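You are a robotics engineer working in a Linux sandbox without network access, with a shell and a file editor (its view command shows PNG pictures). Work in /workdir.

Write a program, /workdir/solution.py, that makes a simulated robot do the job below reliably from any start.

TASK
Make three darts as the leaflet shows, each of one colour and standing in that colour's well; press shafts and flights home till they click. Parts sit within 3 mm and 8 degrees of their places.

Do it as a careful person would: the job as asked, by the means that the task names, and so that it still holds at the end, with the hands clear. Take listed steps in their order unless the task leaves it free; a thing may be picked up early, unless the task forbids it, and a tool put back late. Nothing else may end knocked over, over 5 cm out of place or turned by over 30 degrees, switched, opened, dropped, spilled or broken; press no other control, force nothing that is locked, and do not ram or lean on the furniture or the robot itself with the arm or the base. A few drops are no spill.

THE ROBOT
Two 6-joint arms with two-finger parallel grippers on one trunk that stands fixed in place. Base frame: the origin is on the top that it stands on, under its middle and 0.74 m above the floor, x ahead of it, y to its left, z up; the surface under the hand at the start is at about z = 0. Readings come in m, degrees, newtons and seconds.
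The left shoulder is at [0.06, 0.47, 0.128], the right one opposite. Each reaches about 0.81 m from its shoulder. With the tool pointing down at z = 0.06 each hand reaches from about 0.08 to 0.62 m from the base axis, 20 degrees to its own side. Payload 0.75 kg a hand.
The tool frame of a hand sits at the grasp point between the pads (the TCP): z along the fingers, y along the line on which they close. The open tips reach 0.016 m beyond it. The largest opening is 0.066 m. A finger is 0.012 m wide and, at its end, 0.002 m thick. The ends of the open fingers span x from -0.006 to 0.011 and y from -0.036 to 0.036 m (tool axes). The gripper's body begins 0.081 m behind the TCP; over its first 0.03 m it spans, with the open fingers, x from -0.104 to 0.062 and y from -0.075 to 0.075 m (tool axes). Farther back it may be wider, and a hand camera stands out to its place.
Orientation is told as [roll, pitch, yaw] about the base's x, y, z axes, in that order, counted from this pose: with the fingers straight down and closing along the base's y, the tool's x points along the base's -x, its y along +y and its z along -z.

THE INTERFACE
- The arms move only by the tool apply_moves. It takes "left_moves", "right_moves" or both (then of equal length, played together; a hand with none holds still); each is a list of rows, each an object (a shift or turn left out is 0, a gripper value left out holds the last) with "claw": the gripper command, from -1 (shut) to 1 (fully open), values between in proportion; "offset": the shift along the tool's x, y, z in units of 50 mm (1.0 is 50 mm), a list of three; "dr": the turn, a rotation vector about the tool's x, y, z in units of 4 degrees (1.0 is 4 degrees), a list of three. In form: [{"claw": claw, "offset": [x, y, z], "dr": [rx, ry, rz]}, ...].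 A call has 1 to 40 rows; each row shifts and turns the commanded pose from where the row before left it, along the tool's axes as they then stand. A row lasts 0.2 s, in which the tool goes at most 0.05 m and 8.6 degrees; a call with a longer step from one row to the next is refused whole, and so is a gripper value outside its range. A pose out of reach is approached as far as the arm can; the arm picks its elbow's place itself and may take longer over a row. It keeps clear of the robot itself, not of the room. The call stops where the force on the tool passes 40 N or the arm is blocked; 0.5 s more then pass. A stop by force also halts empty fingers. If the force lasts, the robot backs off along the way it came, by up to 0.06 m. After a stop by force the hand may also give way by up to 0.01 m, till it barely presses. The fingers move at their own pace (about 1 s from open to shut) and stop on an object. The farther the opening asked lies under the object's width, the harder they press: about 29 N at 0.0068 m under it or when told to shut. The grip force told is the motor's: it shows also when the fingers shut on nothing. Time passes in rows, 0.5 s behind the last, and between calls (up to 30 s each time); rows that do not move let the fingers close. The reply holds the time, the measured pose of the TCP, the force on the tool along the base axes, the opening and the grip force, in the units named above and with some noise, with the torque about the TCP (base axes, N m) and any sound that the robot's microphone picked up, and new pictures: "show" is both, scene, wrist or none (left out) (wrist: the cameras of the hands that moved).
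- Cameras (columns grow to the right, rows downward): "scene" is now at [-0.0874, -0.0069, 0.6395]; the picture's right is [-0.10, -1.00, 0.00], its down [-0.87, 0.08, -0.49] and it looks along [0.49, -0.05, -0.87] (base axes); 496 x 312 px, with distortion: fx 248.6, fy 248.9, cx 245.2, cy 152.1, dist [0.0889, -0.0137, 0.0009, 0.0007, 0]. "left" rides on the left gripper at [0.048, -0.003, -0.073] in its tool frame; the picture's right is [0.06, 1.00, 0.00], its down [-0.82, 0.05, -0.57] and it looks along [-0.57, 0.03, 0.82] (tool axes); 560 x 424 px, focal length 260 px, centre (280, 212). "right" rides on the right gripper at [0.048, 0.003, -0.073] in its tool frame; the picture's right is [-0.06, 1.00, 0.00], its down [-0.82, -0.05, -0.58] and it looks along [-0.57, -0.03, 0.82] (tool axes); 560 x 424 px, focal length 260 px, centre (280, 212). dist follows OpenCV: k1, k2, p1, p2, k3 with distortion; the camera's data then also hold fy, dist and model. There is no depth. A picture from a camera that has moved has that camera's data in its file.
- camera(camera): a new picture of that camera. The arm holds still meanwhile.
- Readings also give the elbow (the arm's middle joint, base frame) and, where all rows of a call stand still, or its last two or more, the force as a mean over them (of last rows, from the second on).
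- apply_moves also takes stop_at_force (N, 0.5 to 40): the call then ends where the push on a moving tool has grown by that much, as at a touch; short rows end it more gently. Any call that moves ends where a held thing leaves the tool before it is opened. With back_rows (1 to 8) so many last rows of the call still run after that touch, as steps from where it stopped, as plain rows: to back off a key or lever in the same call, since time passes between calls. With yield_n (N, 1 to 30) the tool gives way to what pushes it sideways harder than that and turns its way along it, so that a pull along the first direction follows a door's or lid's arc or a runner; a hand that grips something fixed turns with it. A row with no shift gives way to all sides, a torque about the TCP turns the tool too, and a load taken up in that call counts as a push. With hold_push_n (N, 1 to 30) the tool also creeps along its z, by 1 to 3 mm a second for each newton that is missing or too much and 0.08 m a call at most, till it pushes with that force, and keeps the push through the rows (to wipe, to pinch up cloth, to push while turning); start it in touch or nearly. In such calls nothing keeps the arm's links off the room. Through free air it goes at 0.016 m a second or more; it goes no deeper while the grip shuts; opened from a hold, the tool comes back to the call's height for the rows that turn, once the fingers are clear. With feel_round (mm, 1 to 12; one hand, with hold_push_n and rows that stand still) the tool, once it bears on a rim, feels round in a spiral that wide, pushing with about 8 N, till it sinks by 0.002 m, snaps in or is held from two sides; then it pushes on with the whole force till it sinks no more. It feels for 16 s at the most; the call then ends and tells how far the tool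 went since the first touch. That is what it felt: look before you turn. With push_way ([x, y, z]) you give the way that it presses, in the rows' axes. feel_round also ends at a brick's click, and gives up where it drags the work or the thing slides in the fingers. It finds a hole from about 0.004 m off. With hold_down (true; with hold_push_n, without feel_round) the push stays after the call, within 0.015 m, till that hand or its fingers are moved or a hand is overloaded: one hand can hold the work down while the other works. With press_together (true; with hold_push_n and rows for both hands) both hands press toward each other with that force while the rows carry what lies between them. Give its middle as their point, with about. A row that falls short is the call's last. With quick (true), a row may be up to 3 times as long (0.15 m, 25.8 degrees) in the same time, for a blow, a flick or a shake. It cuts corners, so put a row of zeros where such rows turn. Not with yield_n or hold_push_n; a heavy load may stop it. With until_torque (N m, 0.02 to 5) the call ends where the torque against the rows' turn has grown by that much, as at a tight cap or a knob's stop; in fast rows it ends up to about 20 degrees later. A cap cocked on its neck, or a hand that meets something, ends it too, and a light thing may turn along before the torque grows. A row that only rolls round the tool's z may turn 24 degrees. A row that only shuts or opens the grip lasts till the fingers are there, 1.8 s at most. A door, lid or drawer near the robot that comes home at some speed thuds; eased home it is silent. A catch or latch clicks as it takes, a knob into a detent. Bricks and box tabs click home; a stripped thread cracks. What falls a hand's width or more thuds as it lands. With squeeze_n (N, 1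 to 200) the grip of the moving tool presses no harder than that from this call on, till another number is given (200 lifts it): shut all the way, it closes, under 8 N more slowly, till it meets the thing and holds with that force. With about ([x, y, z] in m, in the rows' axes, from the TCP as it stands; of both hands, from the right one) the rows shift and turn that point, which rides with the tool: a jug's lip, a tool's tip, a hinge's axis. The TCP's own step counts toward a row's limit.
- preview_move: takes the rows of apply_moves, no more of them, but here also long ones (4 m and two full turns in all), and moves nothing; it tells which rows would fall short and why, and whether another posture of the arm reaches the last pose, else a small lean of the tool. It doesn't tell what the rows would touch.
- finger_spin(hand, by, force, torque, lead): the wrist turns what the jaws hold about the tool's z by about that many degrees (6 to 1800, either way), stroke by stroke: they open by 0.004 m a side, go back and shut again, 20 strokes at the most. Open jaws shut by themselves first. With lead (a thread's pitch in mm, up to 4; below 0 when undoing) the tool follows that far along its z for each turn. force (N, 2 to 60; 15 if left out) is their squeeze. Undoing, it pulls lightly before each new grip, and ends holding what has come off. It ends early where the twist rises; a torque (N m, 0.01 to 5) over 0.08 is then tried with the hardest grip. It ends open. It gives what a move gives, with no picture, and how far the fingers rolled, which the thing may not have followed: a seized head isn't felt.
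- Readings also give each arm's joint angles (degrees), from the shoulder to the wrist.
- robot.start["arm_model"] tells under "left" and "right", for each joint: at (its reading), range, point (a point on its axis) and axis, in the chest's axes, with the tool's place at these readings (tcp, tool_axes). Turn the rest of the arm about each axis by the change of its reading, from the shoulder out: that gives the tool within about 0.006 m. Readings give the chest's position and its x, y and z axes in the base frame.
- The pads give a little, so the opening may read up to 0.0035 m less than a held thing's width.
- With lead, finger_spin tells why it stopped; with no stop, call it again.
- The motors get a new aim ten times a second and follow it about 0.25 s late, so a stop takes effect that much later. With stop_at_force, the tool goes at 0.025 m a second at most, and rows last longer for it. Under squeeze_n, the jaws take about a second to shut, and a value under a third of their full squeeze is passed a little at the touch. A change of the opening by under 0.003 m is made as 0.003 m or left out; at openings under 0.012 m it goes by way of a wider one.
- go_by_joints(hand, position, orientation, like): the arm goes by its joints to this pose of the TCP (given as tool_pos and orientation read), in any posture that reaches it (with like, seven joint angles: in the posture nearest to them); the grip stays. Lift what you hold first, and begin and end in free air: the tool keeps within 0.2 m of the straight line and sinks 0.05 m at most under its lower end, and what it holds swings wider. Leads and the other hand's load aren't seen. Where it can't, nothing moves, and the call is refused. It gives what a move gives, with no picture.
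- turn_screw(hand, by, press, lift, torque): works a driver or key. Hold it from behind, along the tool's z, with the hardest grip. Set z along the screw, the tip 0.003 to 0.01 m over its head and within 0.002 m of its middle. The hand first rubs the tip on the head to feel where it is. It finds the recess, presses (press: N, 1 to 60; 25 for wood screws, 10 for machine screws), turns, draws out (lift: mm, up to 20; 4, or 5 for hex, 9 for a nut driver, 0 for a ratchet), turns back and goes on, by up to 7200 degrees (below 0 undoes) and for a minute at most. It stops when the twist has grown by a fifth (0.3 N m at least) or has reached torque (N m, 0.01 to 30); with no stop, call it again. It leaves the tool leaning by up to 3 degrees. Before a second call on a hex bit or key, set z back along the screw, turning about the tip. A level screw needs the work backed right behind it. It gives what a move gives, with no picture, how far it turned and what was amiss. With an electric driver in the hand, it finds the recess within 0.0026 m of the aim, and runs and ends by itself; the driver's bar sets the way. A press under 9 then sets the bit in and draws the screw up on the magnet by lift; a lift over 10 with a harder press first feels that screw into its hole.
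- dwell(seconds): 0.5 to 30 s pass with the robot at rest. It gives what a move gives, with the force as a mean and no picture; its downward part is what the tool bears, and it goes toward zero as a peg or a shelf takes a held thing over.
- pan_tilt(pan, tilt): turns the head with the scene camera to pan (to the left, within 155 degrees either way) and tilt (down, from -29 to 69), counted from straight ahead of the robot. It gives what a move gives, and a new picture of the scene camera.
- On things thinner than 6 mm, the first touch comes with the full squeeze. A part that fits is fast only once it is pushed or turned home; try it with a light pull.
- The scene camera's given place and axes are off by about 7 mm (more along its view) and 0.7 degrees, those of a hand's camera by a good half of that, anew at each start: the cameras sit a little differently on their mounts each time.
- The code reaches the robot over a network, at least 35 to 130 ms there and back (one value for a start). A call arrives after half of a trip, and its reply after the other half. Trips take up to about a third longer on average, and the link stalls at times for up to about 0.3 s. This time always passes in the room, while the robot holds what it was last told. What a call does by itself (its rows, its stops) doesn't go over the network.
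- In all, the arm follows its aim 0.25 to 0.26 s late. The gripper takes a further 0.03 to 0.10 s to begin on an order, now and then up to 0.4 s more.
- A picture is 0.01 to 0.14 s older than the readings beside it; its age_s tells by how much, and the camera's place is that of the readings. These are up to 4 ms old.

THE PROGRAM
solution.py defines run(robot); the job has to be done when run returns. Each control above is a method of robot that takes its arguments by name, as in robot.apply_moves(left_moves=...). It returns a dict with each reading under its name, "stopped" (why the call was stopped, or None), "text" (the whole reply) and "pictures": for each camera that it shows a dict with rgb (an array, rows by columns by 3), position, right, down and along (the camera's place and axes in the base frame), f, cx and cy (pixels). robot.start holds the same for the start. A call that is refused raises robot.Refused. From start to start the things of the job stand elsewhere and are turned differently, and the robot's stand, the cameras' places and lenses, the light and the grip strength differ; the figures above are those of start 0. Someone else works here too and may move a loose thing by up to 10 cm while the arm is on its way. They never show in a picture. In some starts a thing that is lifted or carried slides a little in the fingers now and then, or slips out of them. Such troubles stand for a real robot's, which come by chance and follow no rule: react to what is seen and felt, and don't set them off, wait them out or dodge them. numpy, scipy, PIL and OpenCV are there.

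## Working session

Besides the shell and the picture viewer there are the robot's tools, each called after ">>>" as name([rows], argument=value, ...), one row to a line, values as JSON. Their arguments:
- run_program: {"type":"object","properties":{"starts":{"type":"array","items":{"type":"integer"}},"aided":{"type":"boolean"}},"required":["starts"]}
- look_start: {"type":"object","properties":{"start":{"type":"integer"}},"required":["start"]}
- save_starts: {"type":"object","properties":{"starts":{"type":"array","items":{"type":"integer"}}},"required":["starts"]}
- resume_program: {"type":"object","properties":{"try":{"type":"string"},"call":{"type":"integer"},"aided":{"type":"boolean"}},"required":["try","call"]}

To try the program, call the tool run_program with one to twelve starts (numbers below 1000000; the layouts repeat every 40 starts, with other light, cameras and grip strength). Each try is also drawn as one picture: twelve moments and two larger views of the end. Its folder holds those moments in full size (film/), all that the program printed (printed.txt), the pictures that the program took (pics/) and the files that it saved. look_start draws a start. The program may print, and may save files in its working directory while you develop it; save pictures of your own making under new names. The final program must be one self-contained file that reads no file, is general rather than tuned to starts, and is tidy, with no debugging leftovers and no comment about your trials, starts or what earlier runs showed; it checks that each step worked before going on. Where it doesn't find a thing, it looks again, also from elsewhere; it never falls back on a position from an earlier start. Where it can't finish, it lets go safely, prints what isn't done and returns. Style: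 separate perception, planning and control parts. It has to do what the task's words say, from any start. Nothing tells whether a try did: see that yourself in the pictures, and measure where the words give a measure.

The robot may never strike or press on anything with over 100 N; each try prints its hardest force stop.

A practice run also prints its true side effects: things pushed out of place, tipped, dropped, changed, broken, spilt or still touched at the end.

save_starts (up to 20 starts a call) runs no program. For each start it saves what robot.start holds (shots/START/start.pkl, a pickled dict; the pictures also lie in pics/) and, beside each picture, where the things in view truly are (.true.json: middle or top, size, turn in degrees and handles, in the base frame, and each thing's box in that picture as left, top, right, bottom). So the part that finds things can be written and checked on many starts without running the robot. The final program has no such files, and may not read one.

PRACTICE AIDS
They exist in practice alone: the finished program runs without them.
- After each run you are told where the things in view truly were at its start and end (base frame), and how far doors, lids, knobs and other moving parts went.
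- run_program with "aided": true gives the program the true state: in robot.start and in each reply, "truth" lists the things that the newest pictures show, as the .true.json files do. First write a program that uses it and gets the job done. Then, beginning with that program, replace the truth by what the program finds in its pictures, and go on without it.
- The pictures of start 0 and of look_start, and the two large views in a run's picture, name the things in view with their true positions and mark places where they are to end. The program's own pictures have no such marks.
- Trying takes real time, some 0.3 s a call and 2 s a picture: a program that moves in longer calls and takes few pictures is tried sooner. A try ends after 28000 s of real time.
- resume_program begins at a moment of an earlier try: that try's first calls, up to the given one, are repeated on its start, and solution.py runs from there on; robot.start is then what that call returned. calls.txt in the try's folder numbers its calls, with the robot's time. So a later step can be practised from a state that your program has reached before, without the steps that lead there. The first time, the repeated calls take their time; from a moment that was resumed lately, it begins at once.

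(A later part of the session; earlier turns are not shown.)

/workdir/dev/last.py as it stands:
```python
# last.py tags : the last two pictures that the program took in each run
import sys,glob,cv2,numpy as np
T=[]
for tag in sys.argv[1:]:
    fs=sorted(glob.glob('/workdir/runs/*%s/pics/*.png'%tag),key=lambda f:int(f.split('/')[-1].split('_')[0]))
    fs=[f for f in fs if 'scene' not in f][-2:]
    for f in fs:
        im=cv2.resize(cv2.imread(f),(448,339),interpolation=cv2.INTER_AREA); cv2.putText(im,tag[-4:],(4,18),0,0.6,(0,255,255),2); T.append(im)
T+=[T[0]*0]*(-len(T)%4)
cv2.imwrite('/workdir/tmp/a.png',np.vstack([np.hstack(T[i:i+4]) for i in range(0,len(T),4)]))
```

>>> run_program(starts=[1056,1057,1058,1059,1060,1061,1062,1063,1064,1065,1066,1067])

```text
start 1056: the program ran to its end; ended at 817 s after 544 calls; force stops 0; side effects: none; picture: runs/063_start1056/film.png
truly, at the start (base frame, m): dart stand middle [0.27, -0.028, 0.016], turned -90.0 degrees; red dart nose middle [0.324, 0.312, 0.023], turned -130.0 degrees; brass collar middle [0.187, -0.275, 0.015], turned -105.0 degrees; blue dart nose middle [0.338, 0.152, 0.023], turned -170.0 degrees; brass collar middle [0.348, -0.353, 0.015], turned -147.0 degrees; green dart nose middle [0.355, 0.084, 0.014], turned 178.0 degrees; brass collar middle [0.544, -0.447, 0.006], turned -43.0 degrees; red dart shaft middle [0.366, 0.183, 0.071], turned -92.0 degrees; red dart flight middle [0.399, -0.203, 0.023], turned 121.0 degrees; blue dart shaft middle [0.37, 0.313, 0.071], turned -92.0 degrees; blue dart flight middle [0.363, -0.125, 0.014], turned 180.0 degrees; green dart shaft middle [0.368, 0.248, 0.071], turned -92.0 degrees; green dart flight middle [0.168, 0.018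, 0.014], turned 133.0 degrees; shaft board middle [0.308, 0.25, 0.017], turned -92.0 degrees; flight board middle [0.291, -0.281, 0.011], turned -92.0 degrees; dart leaflet middle [0.546, -0.024, 0.133], turned -92.0 degrees
truly, at the end (base frame, m): dart stand middle [0.27, -0.028, 0.016], turned -90.0 degrees; brass collar middle [0.27, -0.028, 0.056], turned -130.0 degrees; blue dart nose middle [0.27, -0.028, 0.036], turned 56.0 degrees; green dart nose middle [0.27, -0.103, 0.036], turned 11.0 degrees; brass collar middle [0.269, -0.103, 0.056], turned 30.0 degrees; red dart shaft middle [0.27, 0.048, 0.096], turned -45.0 degrees; red dart flight middle [0.268, 0.051, 0.166], turned -150.0 degrees; blue dart shaft middle [0.27, -0.028, 0.096], turned -178.0 degrees; blue dart flight middle [0.27, -0.033, 0.166], turned 4.0 degrees; green dart shaft middle [0.27, -0.103, 0.096], turned -149.0 degrees; green dart flight middle [0.274, -0.104, 0.166], turned 76.0 degrees; flight board middle [0.29, -0.281, 0.011], turned -92.0 degrees; shaft board middle [0.307, 0.251, 0.017], turned -92.0 degrees; dart leaflet middle [0.546, -0.024, 0.133], turned -92.0 degrees
All three darts are made.

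start 1057: the program ran to its end; ended at 854 s after 533 calls; force stops 0; side effects: none; picture: runs/063_start1057/film.png
truly, at the start (base frame, m): dart stand middle [0.244, -0.036, 0.016], turned -98.0 degrees; red dart nose middle [0.385, 0.113, 0.023], turned 137.0 degrees; brass collar middle [0.41, -0.293, 0.015], turned -165.0 degrees; blue dart nose middle [0.147, 0.226, 0.009], turned -90.0 degrees; brass collar middle [0.296, -0.211, 0.015], turned 46.0 degrees; green dart nose middle [0.225, 0.299, 0.023], turned -117.0 degrees; brass collar middle [0.235, -0.27, 0.015], turned 26.0 degrees; red dart shaft middle [0.382, 0.15, 0.071], turned -90.0 degrees; red dart flight middle [0.489, -0.387, 0.007], turned 144.0 degrees; blue dart shaft middle [0.383, 0.28, 0.071], turned -90.0 degrees; blue dart flight middle [0.342, -0.142, 0.014], turned 41.0 degrees; green dart shaft middle [0.383, 0.215, 0.071], turned -90.0 degrees; green dart flight middle [0.271, -0.27, 0.023], turned 94.0 degrees; shaft board middle [0.322, 0.215, 0.017], turned -90.0 degrees; flight board middle [0.319, -0.316, 0.011], turned -90.0 degrees; dart leaflet middle [0.567, -0.052, 0.133], turned -90.0 degrees
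truly, at the end (base frame, m): dart stand middle [0.244, -0.036, 0.016], turned -98.0 degrees; red dart nose middle [0.255, 0.039, 0.036], turned -162.0 degrees; brass collar middle [0.234, -0.109, 0.056], turned 75.0 degrees; blue dart nose middle [0.244, -0.036, 0.036], turned 24.0 degrees; brass collar middle [0.244, -0.036, 0.056], turned 23.0 degrees; green dart nose middle [0.234, -0.11, 0.036], turned -87.0 degrees; brass collar middle [0.255, 0.039, 0.056], turned 69.0 degrees; red dart shaft middle [0.255, 0.039, 0.096], turned -28.0 degrees; red dart flight middle [0.253, 0.043, 0.166], turned -149.0 degrees; blue dart shaft middle [0.244, -0.036, 0.096], turned -28.0 degrees; blue dart flight middle [0.246, -0.032, 0.166], turned 152.0 degrees; green dart shaft middle [0.234, -0.11, 0.096], turned -30.0 degrees; green dart flight middle [0.236, -0.106, 0.166], turned 147.0 degrees; flight board middle [0.319, -0.316, 0.011], turned -90.0 degrees; shaft board middle [0.322, 0.216, 0.017], turned -90.0 degrees; dart leaflet middle [0.567, -0.052, 0.133], turned -90.0 degrees
All three darts are made.

start 1058: the program ran to its end; ended at 795 s after 526 calls; force stops 0; side effects: none; picture: runs/063_start1058/film.png
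truly, at the start (base frame, m): dart stand middle [0.27, -0.028, 0.016], turned -90.0 degrees; red dart nose middle [0.419, 0.123, 0.009], turned -176.0 degrees; brass collar middle [0.378, -0.253, 0.015], turned -103.0 degrees; blue dart nose middle [0.178, 0.004, 0.014], turned -153.0 degrees; brass collar middle [0.133, -0.18, 0.006], turned 24.0 degrees; green dart nose middle [0.352, 0.068, 0.014], turned -23.0 degrees; red dart shaft middle [0.357, 0.188, 0.071], turned -87.0 degrees; red dart flight middle [0.445, -0.34, 0.023], turned -16.0 degrees; blue dart shaft middle [0.35, 0.318, 0.071], turned -87.0 degrees; blue dart flight middle [0.354, -0.11, 0.014], turned 53.0 degrees; green dart shaft middle [0.353, 0.253, 0.071], turned -87.0 degrees; green dart flight middle [0.367, -0.318, 0.023], turned -35.0 degrees; shaft board middle [0.293, 0.25, 0.017], turned -87.0 degrees; dart leaflet middle [0.554, -0.002, 0.133], turned -87.0 degrees; flight board middle [0.324, -0.28, 0.011], turned -87.0 degrees
truly, at the end (base frame, m): dart stand middle [0.27, -0.028, 0.016], turned -90.0 degrees; red dart nose middle [0.27, 0.047, 0.036], turned -19.0 degrees; blue dart nose middle [0.27, -0.028, 0.036], turned -154.0 degrees; brass collar middle [0.27, -0.028, 0.056], turned -123.0 degrees; green dart nose middle [0.27, -0.103, 0.036], turned 96.0 degrees; brass collar middle [0.27, -0.103, 0.056], turned 95.0 degrees; red dart shaft middle [0.27, 0.047, 0.096], turned -13.0 degrees; red dart flight middle [0.272, 0.051, 0.166], turned 149.0 degrees; blue dart shaft middle [0.27, -0.028, 0.096], turned -15.0 degrees; blue dart flight middle [0.272, -0.024, 0.166], turned 152.0 degrees; green dart shaft middle [0.27, -0.103, 0.096], turned -30.0 degrees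; green dart flight middle [0.272, -0.099, 0.166], turned 151.0 degrees; flight board middle [0.324, -0.28, 0.011], turned -87.0 degrees; shaft board middle [0.292, 0.25, 0.017], turned -87.0 degrees; dart leaflet middle [0.554, -0.002, 0.133], turned -87.0 degrees
Setback with the red dart: the brass collar is not where it was.
All three darts are made.

start 1059: the program ran to its end; ended at 811 s after 544 calls; force stops 0; side effects: none; picture: runs/063_start1059/film.png
truly, at the start (base frame, m): dart stand middle [0.261, -0.022, 0.016], turned -95.0 degrees; red dart nose middle [0.304, 0.195, 0.023], turned 178.0 degrees; brass collar middle [0.429, -0.331, 0.015], turned 122.0 degrees; blue dart nose middle [0.162, 0.146, 0.009], turned 86.0 degrees; brass collar middle [0.395, -0.107, 0.006], turned -12.0 degrees; green dart nose middle [0.349, 0.367, 0.014], turned -142.0 degrees; brass collar middle [0.369, -0.054, 0.006], turned -28.0 degrees; red dart shaft middle [0.392, 0.171, 0.071], turned -90.0 degrees; red dart flight middle [0.443, -0.243, 0.023], turned -23.0 degrees; blue dart shaft middle [0.392, 0.301, 0.071], turned -90.0 degrees; blue dart flight middle [0.235, -0.227, 0.023], turned -74.0 degrees; green dart shaft middle [0.392, 0.236, 0.071], turned -90.0 degrees; green dart flight middle [0.165, -0.183, 0.007], turned 149.0 degrees; dart leaflet middle [0.578, -0.031, 0.133], turned -90.0 degrees; shaft board middle [0.332, 0.236, 0.017], turned -90.0 degrees; flight board middle [0.331, -0.295, 0.011], turned -90.0 degrees
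truly, at the end (base frame, m): dart stand middle [0.261, -0.022, 0.016], turned -95.0 degrees; red dart nose middle [0.267, 0.053, 0.036], turned 179.0 degrees; brass collar middle [0.254, -0.097, 0.056], turned 166.0 degrees; blue dart nose middle [0.261, -0.021, 0.036], turned 26.0 degrees; brass collar middle [0.261, -0.021, 0.056], turned 2.0 degrees; green dart nose middle [0.254, -0.097, 0.036], turned -128.0 degrees; brass collar middle [0.268, 0.053, 0.056], turned -59.0 degrees; red dart shaft middle [0.267, 0.053, 0.096], turned -15.0 degrees; red dart flight middle [0.27, 0.057, 0.166], turned 149.0 degrees; blue dart shaft middle [0.261, -0.021, 0.096], turned 135.0 degrees; blue dart flight middle [0.263, -0.017, 0.166], turned 148.0 degrees; green dart shaft middle [0.254, -0.097, 0.096], turned -89.0 degrees; green dart flight middle [0.258, -0.095, 0.166], turned 106.0 degrees; flight board middle [0.331, -0.295, 0.011], turned -90.0 degrees; shaft board middle [0.331, 0.236, 0.017], turned -90.0 degrees; dart leaflet middle [0.578, -0.031, 0.133], turned -90.0 degrees
All three darts are made.

start 1060: the program ran to its end; ended at 742 s after 506 calls; force stops 0; side effects: none; picture: runs/063_start1060/film.png
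truly, at the start (base frame, m): dart stand middle [0.265, -0.014, 0.016], turned -83.0 degrees; red dart nose middle [0.18, -0.005, 0.014], turned -160.0 degrees; brass collar middle [0.244, -0.176, 0.015], turned -73.0 degrees; blue dart nose middle [0.404, -0.097, 0.014], turned -53.0 degrees; brass collar middle [0.362, -0.173, 0.015], turned 34.0 degrees; green dart nose middle [0.221, 0.17, 0.023], turned 109.0 degrees; brass collar middle [0.193, -0.155, 0.007], turned 177.0 degrees; red dart shaft middle [0.391, 0.187, 0.071], turned -90.0 degrees; red dart flight middle [0.433, -0.365, 0.023], turned -5.0 degrees; blue dart shaft middle [0.391, 0.317, 0.071], turned -90.0 degrees; blue dart flight middle [0.236, -0.423, 0.014], turned -176.0 degrees; green dart shaft middle [0.391, 0.252, 0.071], turned -90.0 degrees; green dart flight middle [0.175, -0.348, 0.011], turned 43.0 degrees; flight board middle [0.33, -0.279, 0.011], turned -90.0 degrees; shaft board middle [0.331, 0.253, 0.017], turned -90.0 degrees; dart leaflet middle [0.577, -0.014, 0.133], turned -90.0 degrees
truly, at the end (base frame, m): dart stand middle [0.265, -0.014, 0.016], turned -83.0 degrees; red dart nose middle [0.256, 0.06, 0.036], turned 124.0 degrees; brass collar middle [0.265, -0.014, 0.056], turned -59.0 degrees; blue dart nose middle [0.265, -0.014, 0.036], turned -55.0 degrees; brass collar middle [0.275, -0.088, 0.056], turned 48.0 degrees; green dart nose middle [0.275, -0.089, 0.036], turned -27.0 degrees; brass collar middle [0.256, 0.061, 0.056], turned -78.0 degrees; red dart shaft middle [0.256, 0.06, 0.096], turned -135.0 degrees; red dart flight middle [0.258, 0.064, 0.166], turned 150.0 degrees; blue dart shaft middle [0.265, -0.014, 0.096], turned -121.0 degrees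; blue dart flight middle [0.269, -0.011, 0.166], turned 133.0 degrees; green dart shaft middle [0.275, -0.089, 0.096], turned -167.0 degrees; green dart flight middle [0.279, -0.087, 0.166], turned 114.0 degrees; flight board middle [0.329, -0.279, 0.011], turned -90.0 degrees; shaft board middle [0.331, 0.253, 0.017], turned -90.0 degrees; dart leaflet middle [0.577, -0.014, 0.133], turned -90.0 degrees
Setback with the red dart: the brass collar is not where it was.
All three darts are made.

start 1061: the program ran to its end; ended at 733 s after 488 calls; force stops 0; side effects: none; picture: runs/063_start1061/film.png
truly, at the start (base frame, m): dart stand middle [0.268, -0.055, 0.016], turned -86.0 degrees; red dart nose middle [0.429, 0.144, 0.023], turned 133.0 degrees; blue dart nose middle [0.354, -0.034, 0.014], turned -37.0 degrees; green dart nose middle [0.182, 0.225, 0.023], turned 55.0 degrees; red dart shaft middle [0.387, 0.153, 0.071], turned -92.0 degrees; red dart flight middle [0.344, -0.427, 0.011], turned 102.0 degrees; blue dart shaft middle [0.391, 0.283, 0.071], turned -92.0 degrees; blue dart flight middle [0.441, -0.306, 0.023], turned 128.0 degrees; green dart shaft middle [0.389, 0.218, 0.071], turned -92.0 degrees; green dart flight middle [0.357, -0.185, 0.014], turned 39.0 degrees; dart leaflet middle [0.568, -0.053, 0.133], turned -92.0 degrees; shaft board middle [0.329, 0.22, 0.017], turned -92.0 degrees; flight board middle [0.313, -0.311, 0.011], turned -92.0 degrees
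truly, at the end (base frame, m): dart stand middle [0.268, -0.055, 0.016], turned -86.0 degrees; red dart nose middle [0.262, 0.02, 0.036], turned 177.0 degrees; brass collar middle [0.262, 0.019, 0.056], turned 34.0 degrees; blue dart nose middle [0.268, -0.055, 0.036], turned -37.0 degrees; brass collar middle [0.267, -0.055, 0.056], turned -125.0 degrees; green dart nose middle [0.273, -0.13, 0.036], turned 141.0 degrees; brass collar middle [0.273, -0.13, 0.056], turned 12.0 degrees; red dart shaft middle [0.262, 0.02, 0.096], turned -137.0 degrees; red dart flight middle [0.266, 0.022, 0.166], turned 118.0 degrees; blue dart shaft middle [0.268, -0.055, 0.096], turned 120.0 degrees; blue dart flight middle [0.272, -0.053, 0.166], turned 122.0 degrees; green dart shaft middle [0.273, -0.13, 0.096], turned 118.0 degrees; green dart flight middle [0.275, -0.126, 0.166], turned 162.0 degrees; flight board middle [0.313, -0.311, 0.011], turned -92.0 degrees; shaft board middle [0.329, 0.22, 0.017], turned -92.0 degrees; dart leaflet middle [0.568, -0.053, 0.133], turned -92.0 degrees
All three darts are made.

start 1062: the program ran to its end; ended at 751 s after 496 calls; force stops 0; side effects: none; picture: runs/063_start1062/film.png
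truly, at the start (base frame, m): dart stand middle [0.277, -0.024, 0.016], turned -89.0 degrees; red dart nose middle [0.416, 0.164, 0.023], turned -1.0 degrees; brass collar middle [0.403, -0.256, 0.015], turned -67.0 degrees; blue dart nose middle [0.551, 0.397, 0.014], turned -108.0 degrees; brass collar middle [0.181, 0.049, 0.006], turned -30.0 degrees; green dart nose middle [0.36, 0.07, 0.014], turned 33.0 degrees; brass collar middle [0.232, -0.204, 0.015], turned 118.0 degrees; red dart shaft middle [0.387, 0.154, 0.071], turned -91.0 degrees; red dart flight middle [0.394, -0.062, 0.014], turned -73.0 degrees; blue dart shaft middle [0.39, 0.284, 0.071], turned -91.0 degrees; blue dart flight middle [0.411, 0.025, 0.014], turned 129.0 degrees; green dart shaft middle [0.388, 0.219, 0.071], turned -91.0 degrees; green dart flight middle [0.264, -0.448, 0.007], turned 37.0 degrees; shaft board middle [0.328, 0.221, 0.017], turned -92.0 degrees; dart leaflet middle [0.568, -0.051, 0.133], turned -91.0 degrees; flight board middle [0.315, -0.31, 0.011], turned -91.0 degrees
truly, at the end (base frame, m): dart stand middle [0.277, -0.024, 0.016], turned -89.0 degrees; red dart nose middle [0.276, 0.051, 0.036], turned 2.0 degrees; brass collar middle [0.279, -0.099, 0.056], turned -172.0 degrees; blue dart nose middle [0.277, -0.024, 0.036], turned 41.0 degrees; brass collar middle [0.276, 0.051, 0.056], turned 148.0 degrees; green dart nose middle [0.279, -0.099, 0.036], turned 156.0 degrees; brass collar middle [0.278, -0.024, 0.056], turned -47.0 degrees; red dart shaft middle [0.276, 0.051, 0.096], turned 0.0 degrees; red dart flight middle [0.274, 0.055, 0.166], turned -149.0 degrees; blue dart shaft middle [0.277, -0.024, 0.096], turned -1.0 degrees; blue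 dart flight middle [0.279, -0.029, 0.166], turned 17.0 degrees; green dart shaft middle [0.279, -0.099, 0.096], turned -15.0 degrees; green dart flight middle [0.277, -0.095, 0.166], turned -150.0 degrees; flight board middle [0.315, -0.31, 0.011], turned -91.0 degrees; shaft board middle [0.328, 0.221, 0.017], turned -91.0 degrees; dart leaflet middle [0.568, -0.051, 0.133], turned -91.0 degrees
All three darts are made.

start 1063: the program ran to its end; ended at 825 s after 561 calls; force stops 0; side effects: none; picture: runs/063_start1063/film.png
truly, at the start (base frame, m): dart stand middle [0.296, -0.03, 0.016], turned -98.0 degrees; red dart nose middle [0.157, 0.009, 0.014], turned -54.0 degrees; brass collar middle [0.431, -0.299, 0.015], turned 135.0 degrees; blue dart nose middle [0.363, 0.183, 0.023], turned -10.0 degrees; brass collar middle [0.215, -0.28, 0.015], turned -89.0 degrees; green dart nose middle [0.157, 0.175, 0.009], turned 89.0 degrees; brass collar middle [0.176, -0.309, 0.007], turned -86.0 degrees; red dart shaft middle [0.389, 0.161, 0.071], turned -89.0 degrees; red dart flight middle [0.304, -0.395, 0.023], turned -72.0 degrees; blue dart shaft middle [0.388, 0.291, 0.071], turned -89.0 degrees; blue dart flight middle [0.4, -0.438, 0.014], turned -170.0 degrees; green dart shaft middle [0.389, 0.226, 0.071], turned -89.0 degrees; green dart flight middle [0.31, -0.255, 0.023], turned -116.0 degrees; flight board middle [0.333, -0.305, 0.011], turned -89.0 degrees; shaft board middle [0.328, 0.226, 0.017], turned -90.0 degrees; dart leaflet middle [0.577, -0.038, 0.133], turned -89.0 degrees
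truly, at the end (base frame, m): dart stand middle [0.296, -0.03, 0.016], turned -98.0 degrees; red dart nose middle [0.306, 0.044, 0.036], turned -53.0 degrees; brass collar middle [0.285, -0.103, 0.056], turned 165.0 degrees; blue dart nose middle [0.295, -0.03, 0.036], turned -96.0 degrees; brass collar middle [0.295, -0.03, 0.056], turned -149.0 degrees; green dart nose middle [0.285, -0.104, 0.036], turned 86.0 degrees; brass collar middle [0.305, 0.044, 0.056], turned 124.0 degrees; red dart shaft middle [0.306, 0.044, 0.096], turned -15.0 degrees; red dart flight middle [0.308, 0.048, 0.166], turned 150.0 degrees; blue dart shaft middle [0.295, -0.03, 0.096], turned 150.0 degrees; blue dart flight middle [0.296, -0.026, 0.166], turned 169.0 degrees; green dart shaft middle [0.285, -0.104, 0.096], turned -16.0 degrees; green dart flight middle [0.288, -0.1, 0.166], turned 149.0 degrees; flight board middle [0.334, -0.305, 0.011], turned -90.0 degrees; shaft board middle [0.328, 0.226, 0.017], turned -89.0 degrees; dart leaflet middle [0.577, -0.038, 0.133], turned -89.0 degrees
All three darts are made.

start 1064: the program ran to its end; ended at 783 s after 492 calls; force stops 0; side effects: none; picture: runs/063_start1064/film.png
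truly, at the start (base frame, m): dart stand middle [0.294, -0.025, 0.016], turned -83.0 degrees; red dart nose middle [0.433, 0.409, 0.014], turned -102.0 degrees; brass collar middle [0.298, -0.385, 0.015], turned 3.0 degrees; blue dart nose middle [0.197, 0.205, 0.023], turned 177.0 degrees; brass collar middle [0.148, 0.071, 0.006], turned -178.0 degrees; green dart nose middle [0.17, 0.028, 0.014], turned -152.0 degrees; brass collar middle [0.426, -0.071, 0.006], turned -96.0 degrees; red dart shaft middle [0.379, 0.165, 0.071], turned -92.0 degrees; red dart flight middle [0.405, -0.281, 0.023], turned -103.0 degrees; blue dart shaft middle [0.382, 0.295, 0.071], turned -92.0 degrees; blue dart flight middle [0.169, -0.1, 0.014], turned -143.0 degrees; green dart shaft middle [0.381, 0.23, 0.071], turned -92.0 degrees; green dart flight middle [0.425, -0.346, 0.023], turned 159.0 degrees; shaft board middle [0.32, 0.232, 0.017], turned -92.0 degrees; dart leaflet middle [0.559, -0.041, 0.133], turned -92.0 degrees; flight board middle [0.305, -0.299, 0.011], turned -92.0 degrees
truly, at the end (base frame, m): dart stand middle [0.294, -0.025, 0.016], turned -83.0 degrees; red dart nose middle [0.284, 0.049, 0.036], turned -102.0 degrees; brass collar middle [0.303, -0.1, 0.056], turned 45.0 degrees; blue dart nose middle [0.294, -0.025, 0.036], turned -89.0 degrees; brass collar middle [0.284, 0.049, 0.056], turned -87.0 degrees; green dart nose middle [0.303, -0.1, 0.036], turned -52.0 degrees; brass collar middle [0.294, -0.026, 0.056], turned 66.0 degrees; red dart shaft middle [0.284, 0.049, 0.096], turned -29.0 degrees; red dart flight middle [0.288, 0.053, 0.166], turned 134.0 degrees; blue dart shaft middle [0.294, -0.025, 0.096], turned -44.0 degrees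; blue dart flight middle [0.292, -0.029, 0.166], turned -25.0 degrees; green dart shaft middle [0.303, -0.1, 0.096], turned -104.0 degrees; green dart flight middle [0.304, -0.095, 0.166], turned 167.0 degrees; flight board middle [0.305, -0.299, 0.011], turned -92.0 degrees; shaft board middle [0.32, 0.232, 0.017], turned -92.0 degrees; dart leaflet middle [0.559, -0.041, 0.133], turned -92.0 degrees
All three darts are made.

start 1065: the program ran to its end; ended at 784 s after 528 calls; force stops 0; side effects: none; picture: runs/063_start1065/film.png
truly, at the start (base frame, m): dart stand middle [0.242, -0.009, 0.016], turned -84.0 degrees; red dart nose middle [0.341, 0.437, 0.014], turned -92.0 degrees; blue dart nose middle [0.2, 0.309, 0.023], turned 47.0 degrees; brass collar middle [0.355, 0.065, 0.006], turned 124.0 degrees; green dart nose middle [0.27, 0.188, 0.023], turned 177.0 degrees; brass collar middle [0.193, -0.303, 0.015], turned 69.0 degrees; red dart shaft middle [0.375, 0.173, 0.071], turned -89.0 degrees; red dart flight middle [0.395, -0.116, 0.014], turned 50.0 degrees; blue dart shaft middle [0.373, 0.303, 0.071], turned -89.0 degrees; blue dart flight middle [0.238, -0.167, 0.007], turned -55.0 degrees; green dart shaft middle [0.374, 0.238, 0.071], turned -89.0 degrees; green dart flight middle [0.194, -0.171, 0.014], turned -62.0 degrees; shaft board middle [0.314, 0.238, 0.017], turned -89.0 degrees; flight board middle [0.32, -0.293, 0.011], turned -89.0 degrees; dart leaflet middle [0.563, -0.026, 0.133], turned -89.0 degrees
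truly, at the end (base frame, m): dart stand middle [0.186, -0.015, 0.016], turned -91.0 degrees; red dart nose middle [0.188, 0.06, 0.036], turned -94.0 degrees; brass collar middle [0.188, 0.06, 0.056], turned 10.0 degrees; blue dart nose middle [0.186, -0.014, 0.036], turned 151.0 degrees; brass collar middle [0.184, -0.091, 0.056], turned 168.0 degrees; green dart nose middle [0.185, -0.09, 0.036], turned -15.0 degrees; brass collar middle [0.186, -0.014, 0.056], turned 50.0 degrees; red dart shaft middle [0.188, 0.06, 0.096], turned 149.0 degrees; red dart flight middle [0.191, 0.064, 0.166], turned 142.0 degrees; blue dart shaft middle [0.186, -0.014, 0.096], turned -46.0 degrees; blue dart flight middle [0.182, -0.013, 0.166], turned -108.0 degrees; green dart shaft middle [0.185, -0.09, 0.096], turned -60.0 degrees; green dart flight middle [0.183, -0.086, 0.166], turned -159.0 degrees; flight board middle [0.32, -0.293, 0.011], turned -89.0 degrees; shaft board middle [0.313, 0.238, 0.017], turned -89.0 degrees; dart leaflet middle [0.563, -0.026, 0.133], turned -89.0 degrees
Setback with the green dart: the green well is not seen where it should be.
The stand has been moved.
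Setback with the blue dart: the right hand finds no clear way.
Setback with the blue dart: the right hand finds no clear way.
All three darts are made.

start 1066: the program ran to its end; ended at 679 s after 462 calls; force stops 0; side effects: none; picture: runs/063_start1066/film.png
truly, at the start (base frame, m): dart stand middle [0.245, -0.024, 0.016], turned -92.0 degrees; red dart nose middle [0.438, 0.282, 0.023], turned 44.0 degrees; blue dart nose middle [0.125, 0.042, 0.014], turned 83.0 degrees; brass collar middle [0.192, -0.343, 0.015], turned 34.0 degrees; green dart nose middle [0.297, 0.353, 0.023], turned 68.0 degrees; brass collar middle [0.453, -0.299, 0.015], turned 120.0 degrees; red dart shaft middle [0.369, 0.187, 0.071], turned -87.0 degrees; red dart flight middle [0.359, -0.121, 0.014], turned 75.0 degrees; blue dart shaft middle [0.362, 0.316, 0.071], turned -87.0 degrees; blue dart flight middle [0.353, -0.449, 0.014], turned 158.0 degrees; green dart shaft middle [0.365, 0.252, 0.071], turned -87.0 degrees; green dart flight middle [0.419, 0.004, 0.014], turned -162.0 degrees; flight board middle [0.337, -0.282, 0.011], turned -87.0 degrees; shaft board middle [0.305, 0.248, 0.017], turned -87.0 degrees; dart leaflet middle [0.567, -0.003, 0.133], turned -87.0 degrees
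truly, at the end (base frame, m): dart stand middle [0.245, -0.024, 0.016], turned -92.0 degrees; red dart nose middle [0.248, 0.051, 0.036], turned 44.0 degrees; brass collar middle [0.245, -0.024, 0.056], turned 151.0 degrees; blue dart nose middle [0.245, -0.024, 0.036], turned 83.0 degrees; brass collar middle [0.247, 0.051, 0.056], turned -58.0 degrees; green dart nose middle [0.242, -0.099, 0.036], turned 54.0 degrees; brass collar middle [0.243, -0.099, 0.056], turned 151.0 degrees; red dart shaft middle [0.248, 0.051, 0.096], turned -59.0 degrees; red dart flight middle [0.25, 0.055, 0.166], turned 149.0 degrees; blue dart shaft middle [0.245, -0.024, 0.096], turned 106.0 degrees; blue dart flight middle [0.248, -0.021, 0.166], turned 132.0 degrees; green dart shaft middle [0.242, -0.099, 0.096], turned 120.0 degrees; green dart flight middle [0.242, -0.103, 0.166], turned -3.0 degrees; flight board middle [0.337, -0.282, 0.011], turned -87.0 degrees; shaft board middle [0.305, 0.249, 0.017], turned -87.0 degrees; dart leaflet middle [0.567, -0.003, 0.133], turned -87.0 degrees
All three darts are made.

start 1067: the program ran to its end; ended at 826 s after 518 calls; force stops 0; side effects: none; picture: runs/063_start1067/film.png
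truly, at the start (base frame, m): dart stand middle [0.295, -0.03, 0.016], turned -85.0 degrees; red dart nose middle [0.388, -0.057, 0.014], turned -87.0 degrees; brass collar middle [0.378, 0.016, 0.006], turned 0.0 degrees; blue dart nose middle [0.415, 0.338, 0.023], turned -77.0 degrees; green dart nose middle [0.265, 0.175, 0.023], turned -162.0 degrees; brass collar middle [0.38, -0.186, 0.015], turned 177.0 degrees; red dart shaft middle [0.389, 0.181, 0.071], turned -89.0 degrees; red dart flight middle [0.463, -0.27, 0.023], turned 159.0 degrees; blue dart shaft middle [0.386, 0.311, 0.071], turned -89.0 degrees; blue dart flight middle [0.24, -0.249, 0.023], turned 58.0 degrees; green dart shaft middle [0.388, 0.246, 0.071], turned -89.0 degrees; green dart flight middle [0.288, -0.416, 0.009], turned -28.0 degrees; shaft board middle [0.327, 0.245, 0.017], turned -89.0 degrees; flight board middle [0.341, -0.286, 0.011], turned -89.0 degrees; dart leaflet middle [0.581, -0.015, 0.133], turned -89.0 degrees
truly, at the end (base frame, m): dart stand middle [0.295, -0.03, 0.016], turned -85.0 degrees; red dart nose middle [0.29, 0.044, 0.036], turned -73.0 degrees; blue dart nose middle [0.295, -0.03, 0.036], turned -15.0 degrees; brass collar middle [0.301, -0.105, 0.056], turned 154.0 degrees; green dart nose middle [0.301, -0.105, 0.036], turned 89.0 degrees; brass collar middle [0.296, -0.03, 0.056], turned 101.0 degrees; red dart shaft middle [0.29, 0.044, 0.096], turned 165.0 degrees; red dart flight middle [0.291, 0.049, 0.166], turned 162.0 degrees; blue dart shaft middle [0.295, -0.03, 0.096], turned 165.0 degrees; blue dart flight middle [0.297, -0.026, 0.166], turned 155.0 degrees; green dart shaft middle [0.301, -0.105, 0.096], turned -2.0 degrees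; green dart flight middle [0.305, -0.104, 0.166], turned 107.0 degrees; flight board middle [0.341, -0.286, 0.011], turned -89.0 degrees; shaft board middle [0.327, 0.245, 0.017], turned -88.0 degrees; dart leaflet middle [0.581, -0.015, 0.133], turned -89.0 degrees
All three darts are made.
```

```bash
cd /workdir; cmp solution.py tmp/final_v16.py && echo same; dev/py dev/last.py 063_start1056 063_start1058 063_start1067; ls -la tmp/a.png
```

```text
same
-rw-r--r-- 1 agent agent 1308618 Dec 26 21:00 tmp/a.png
```

View /workdir/tmp/a.png

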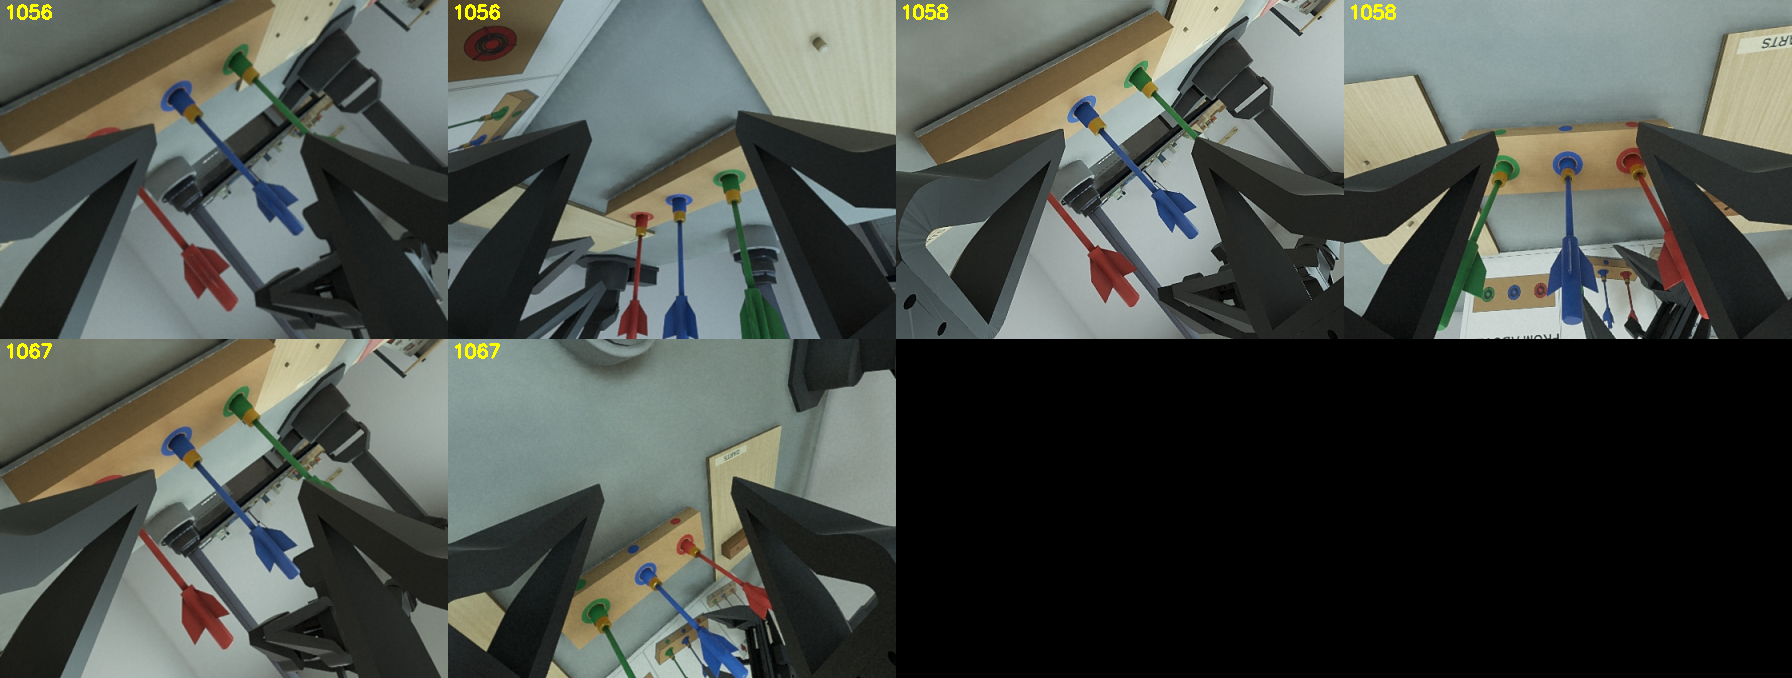

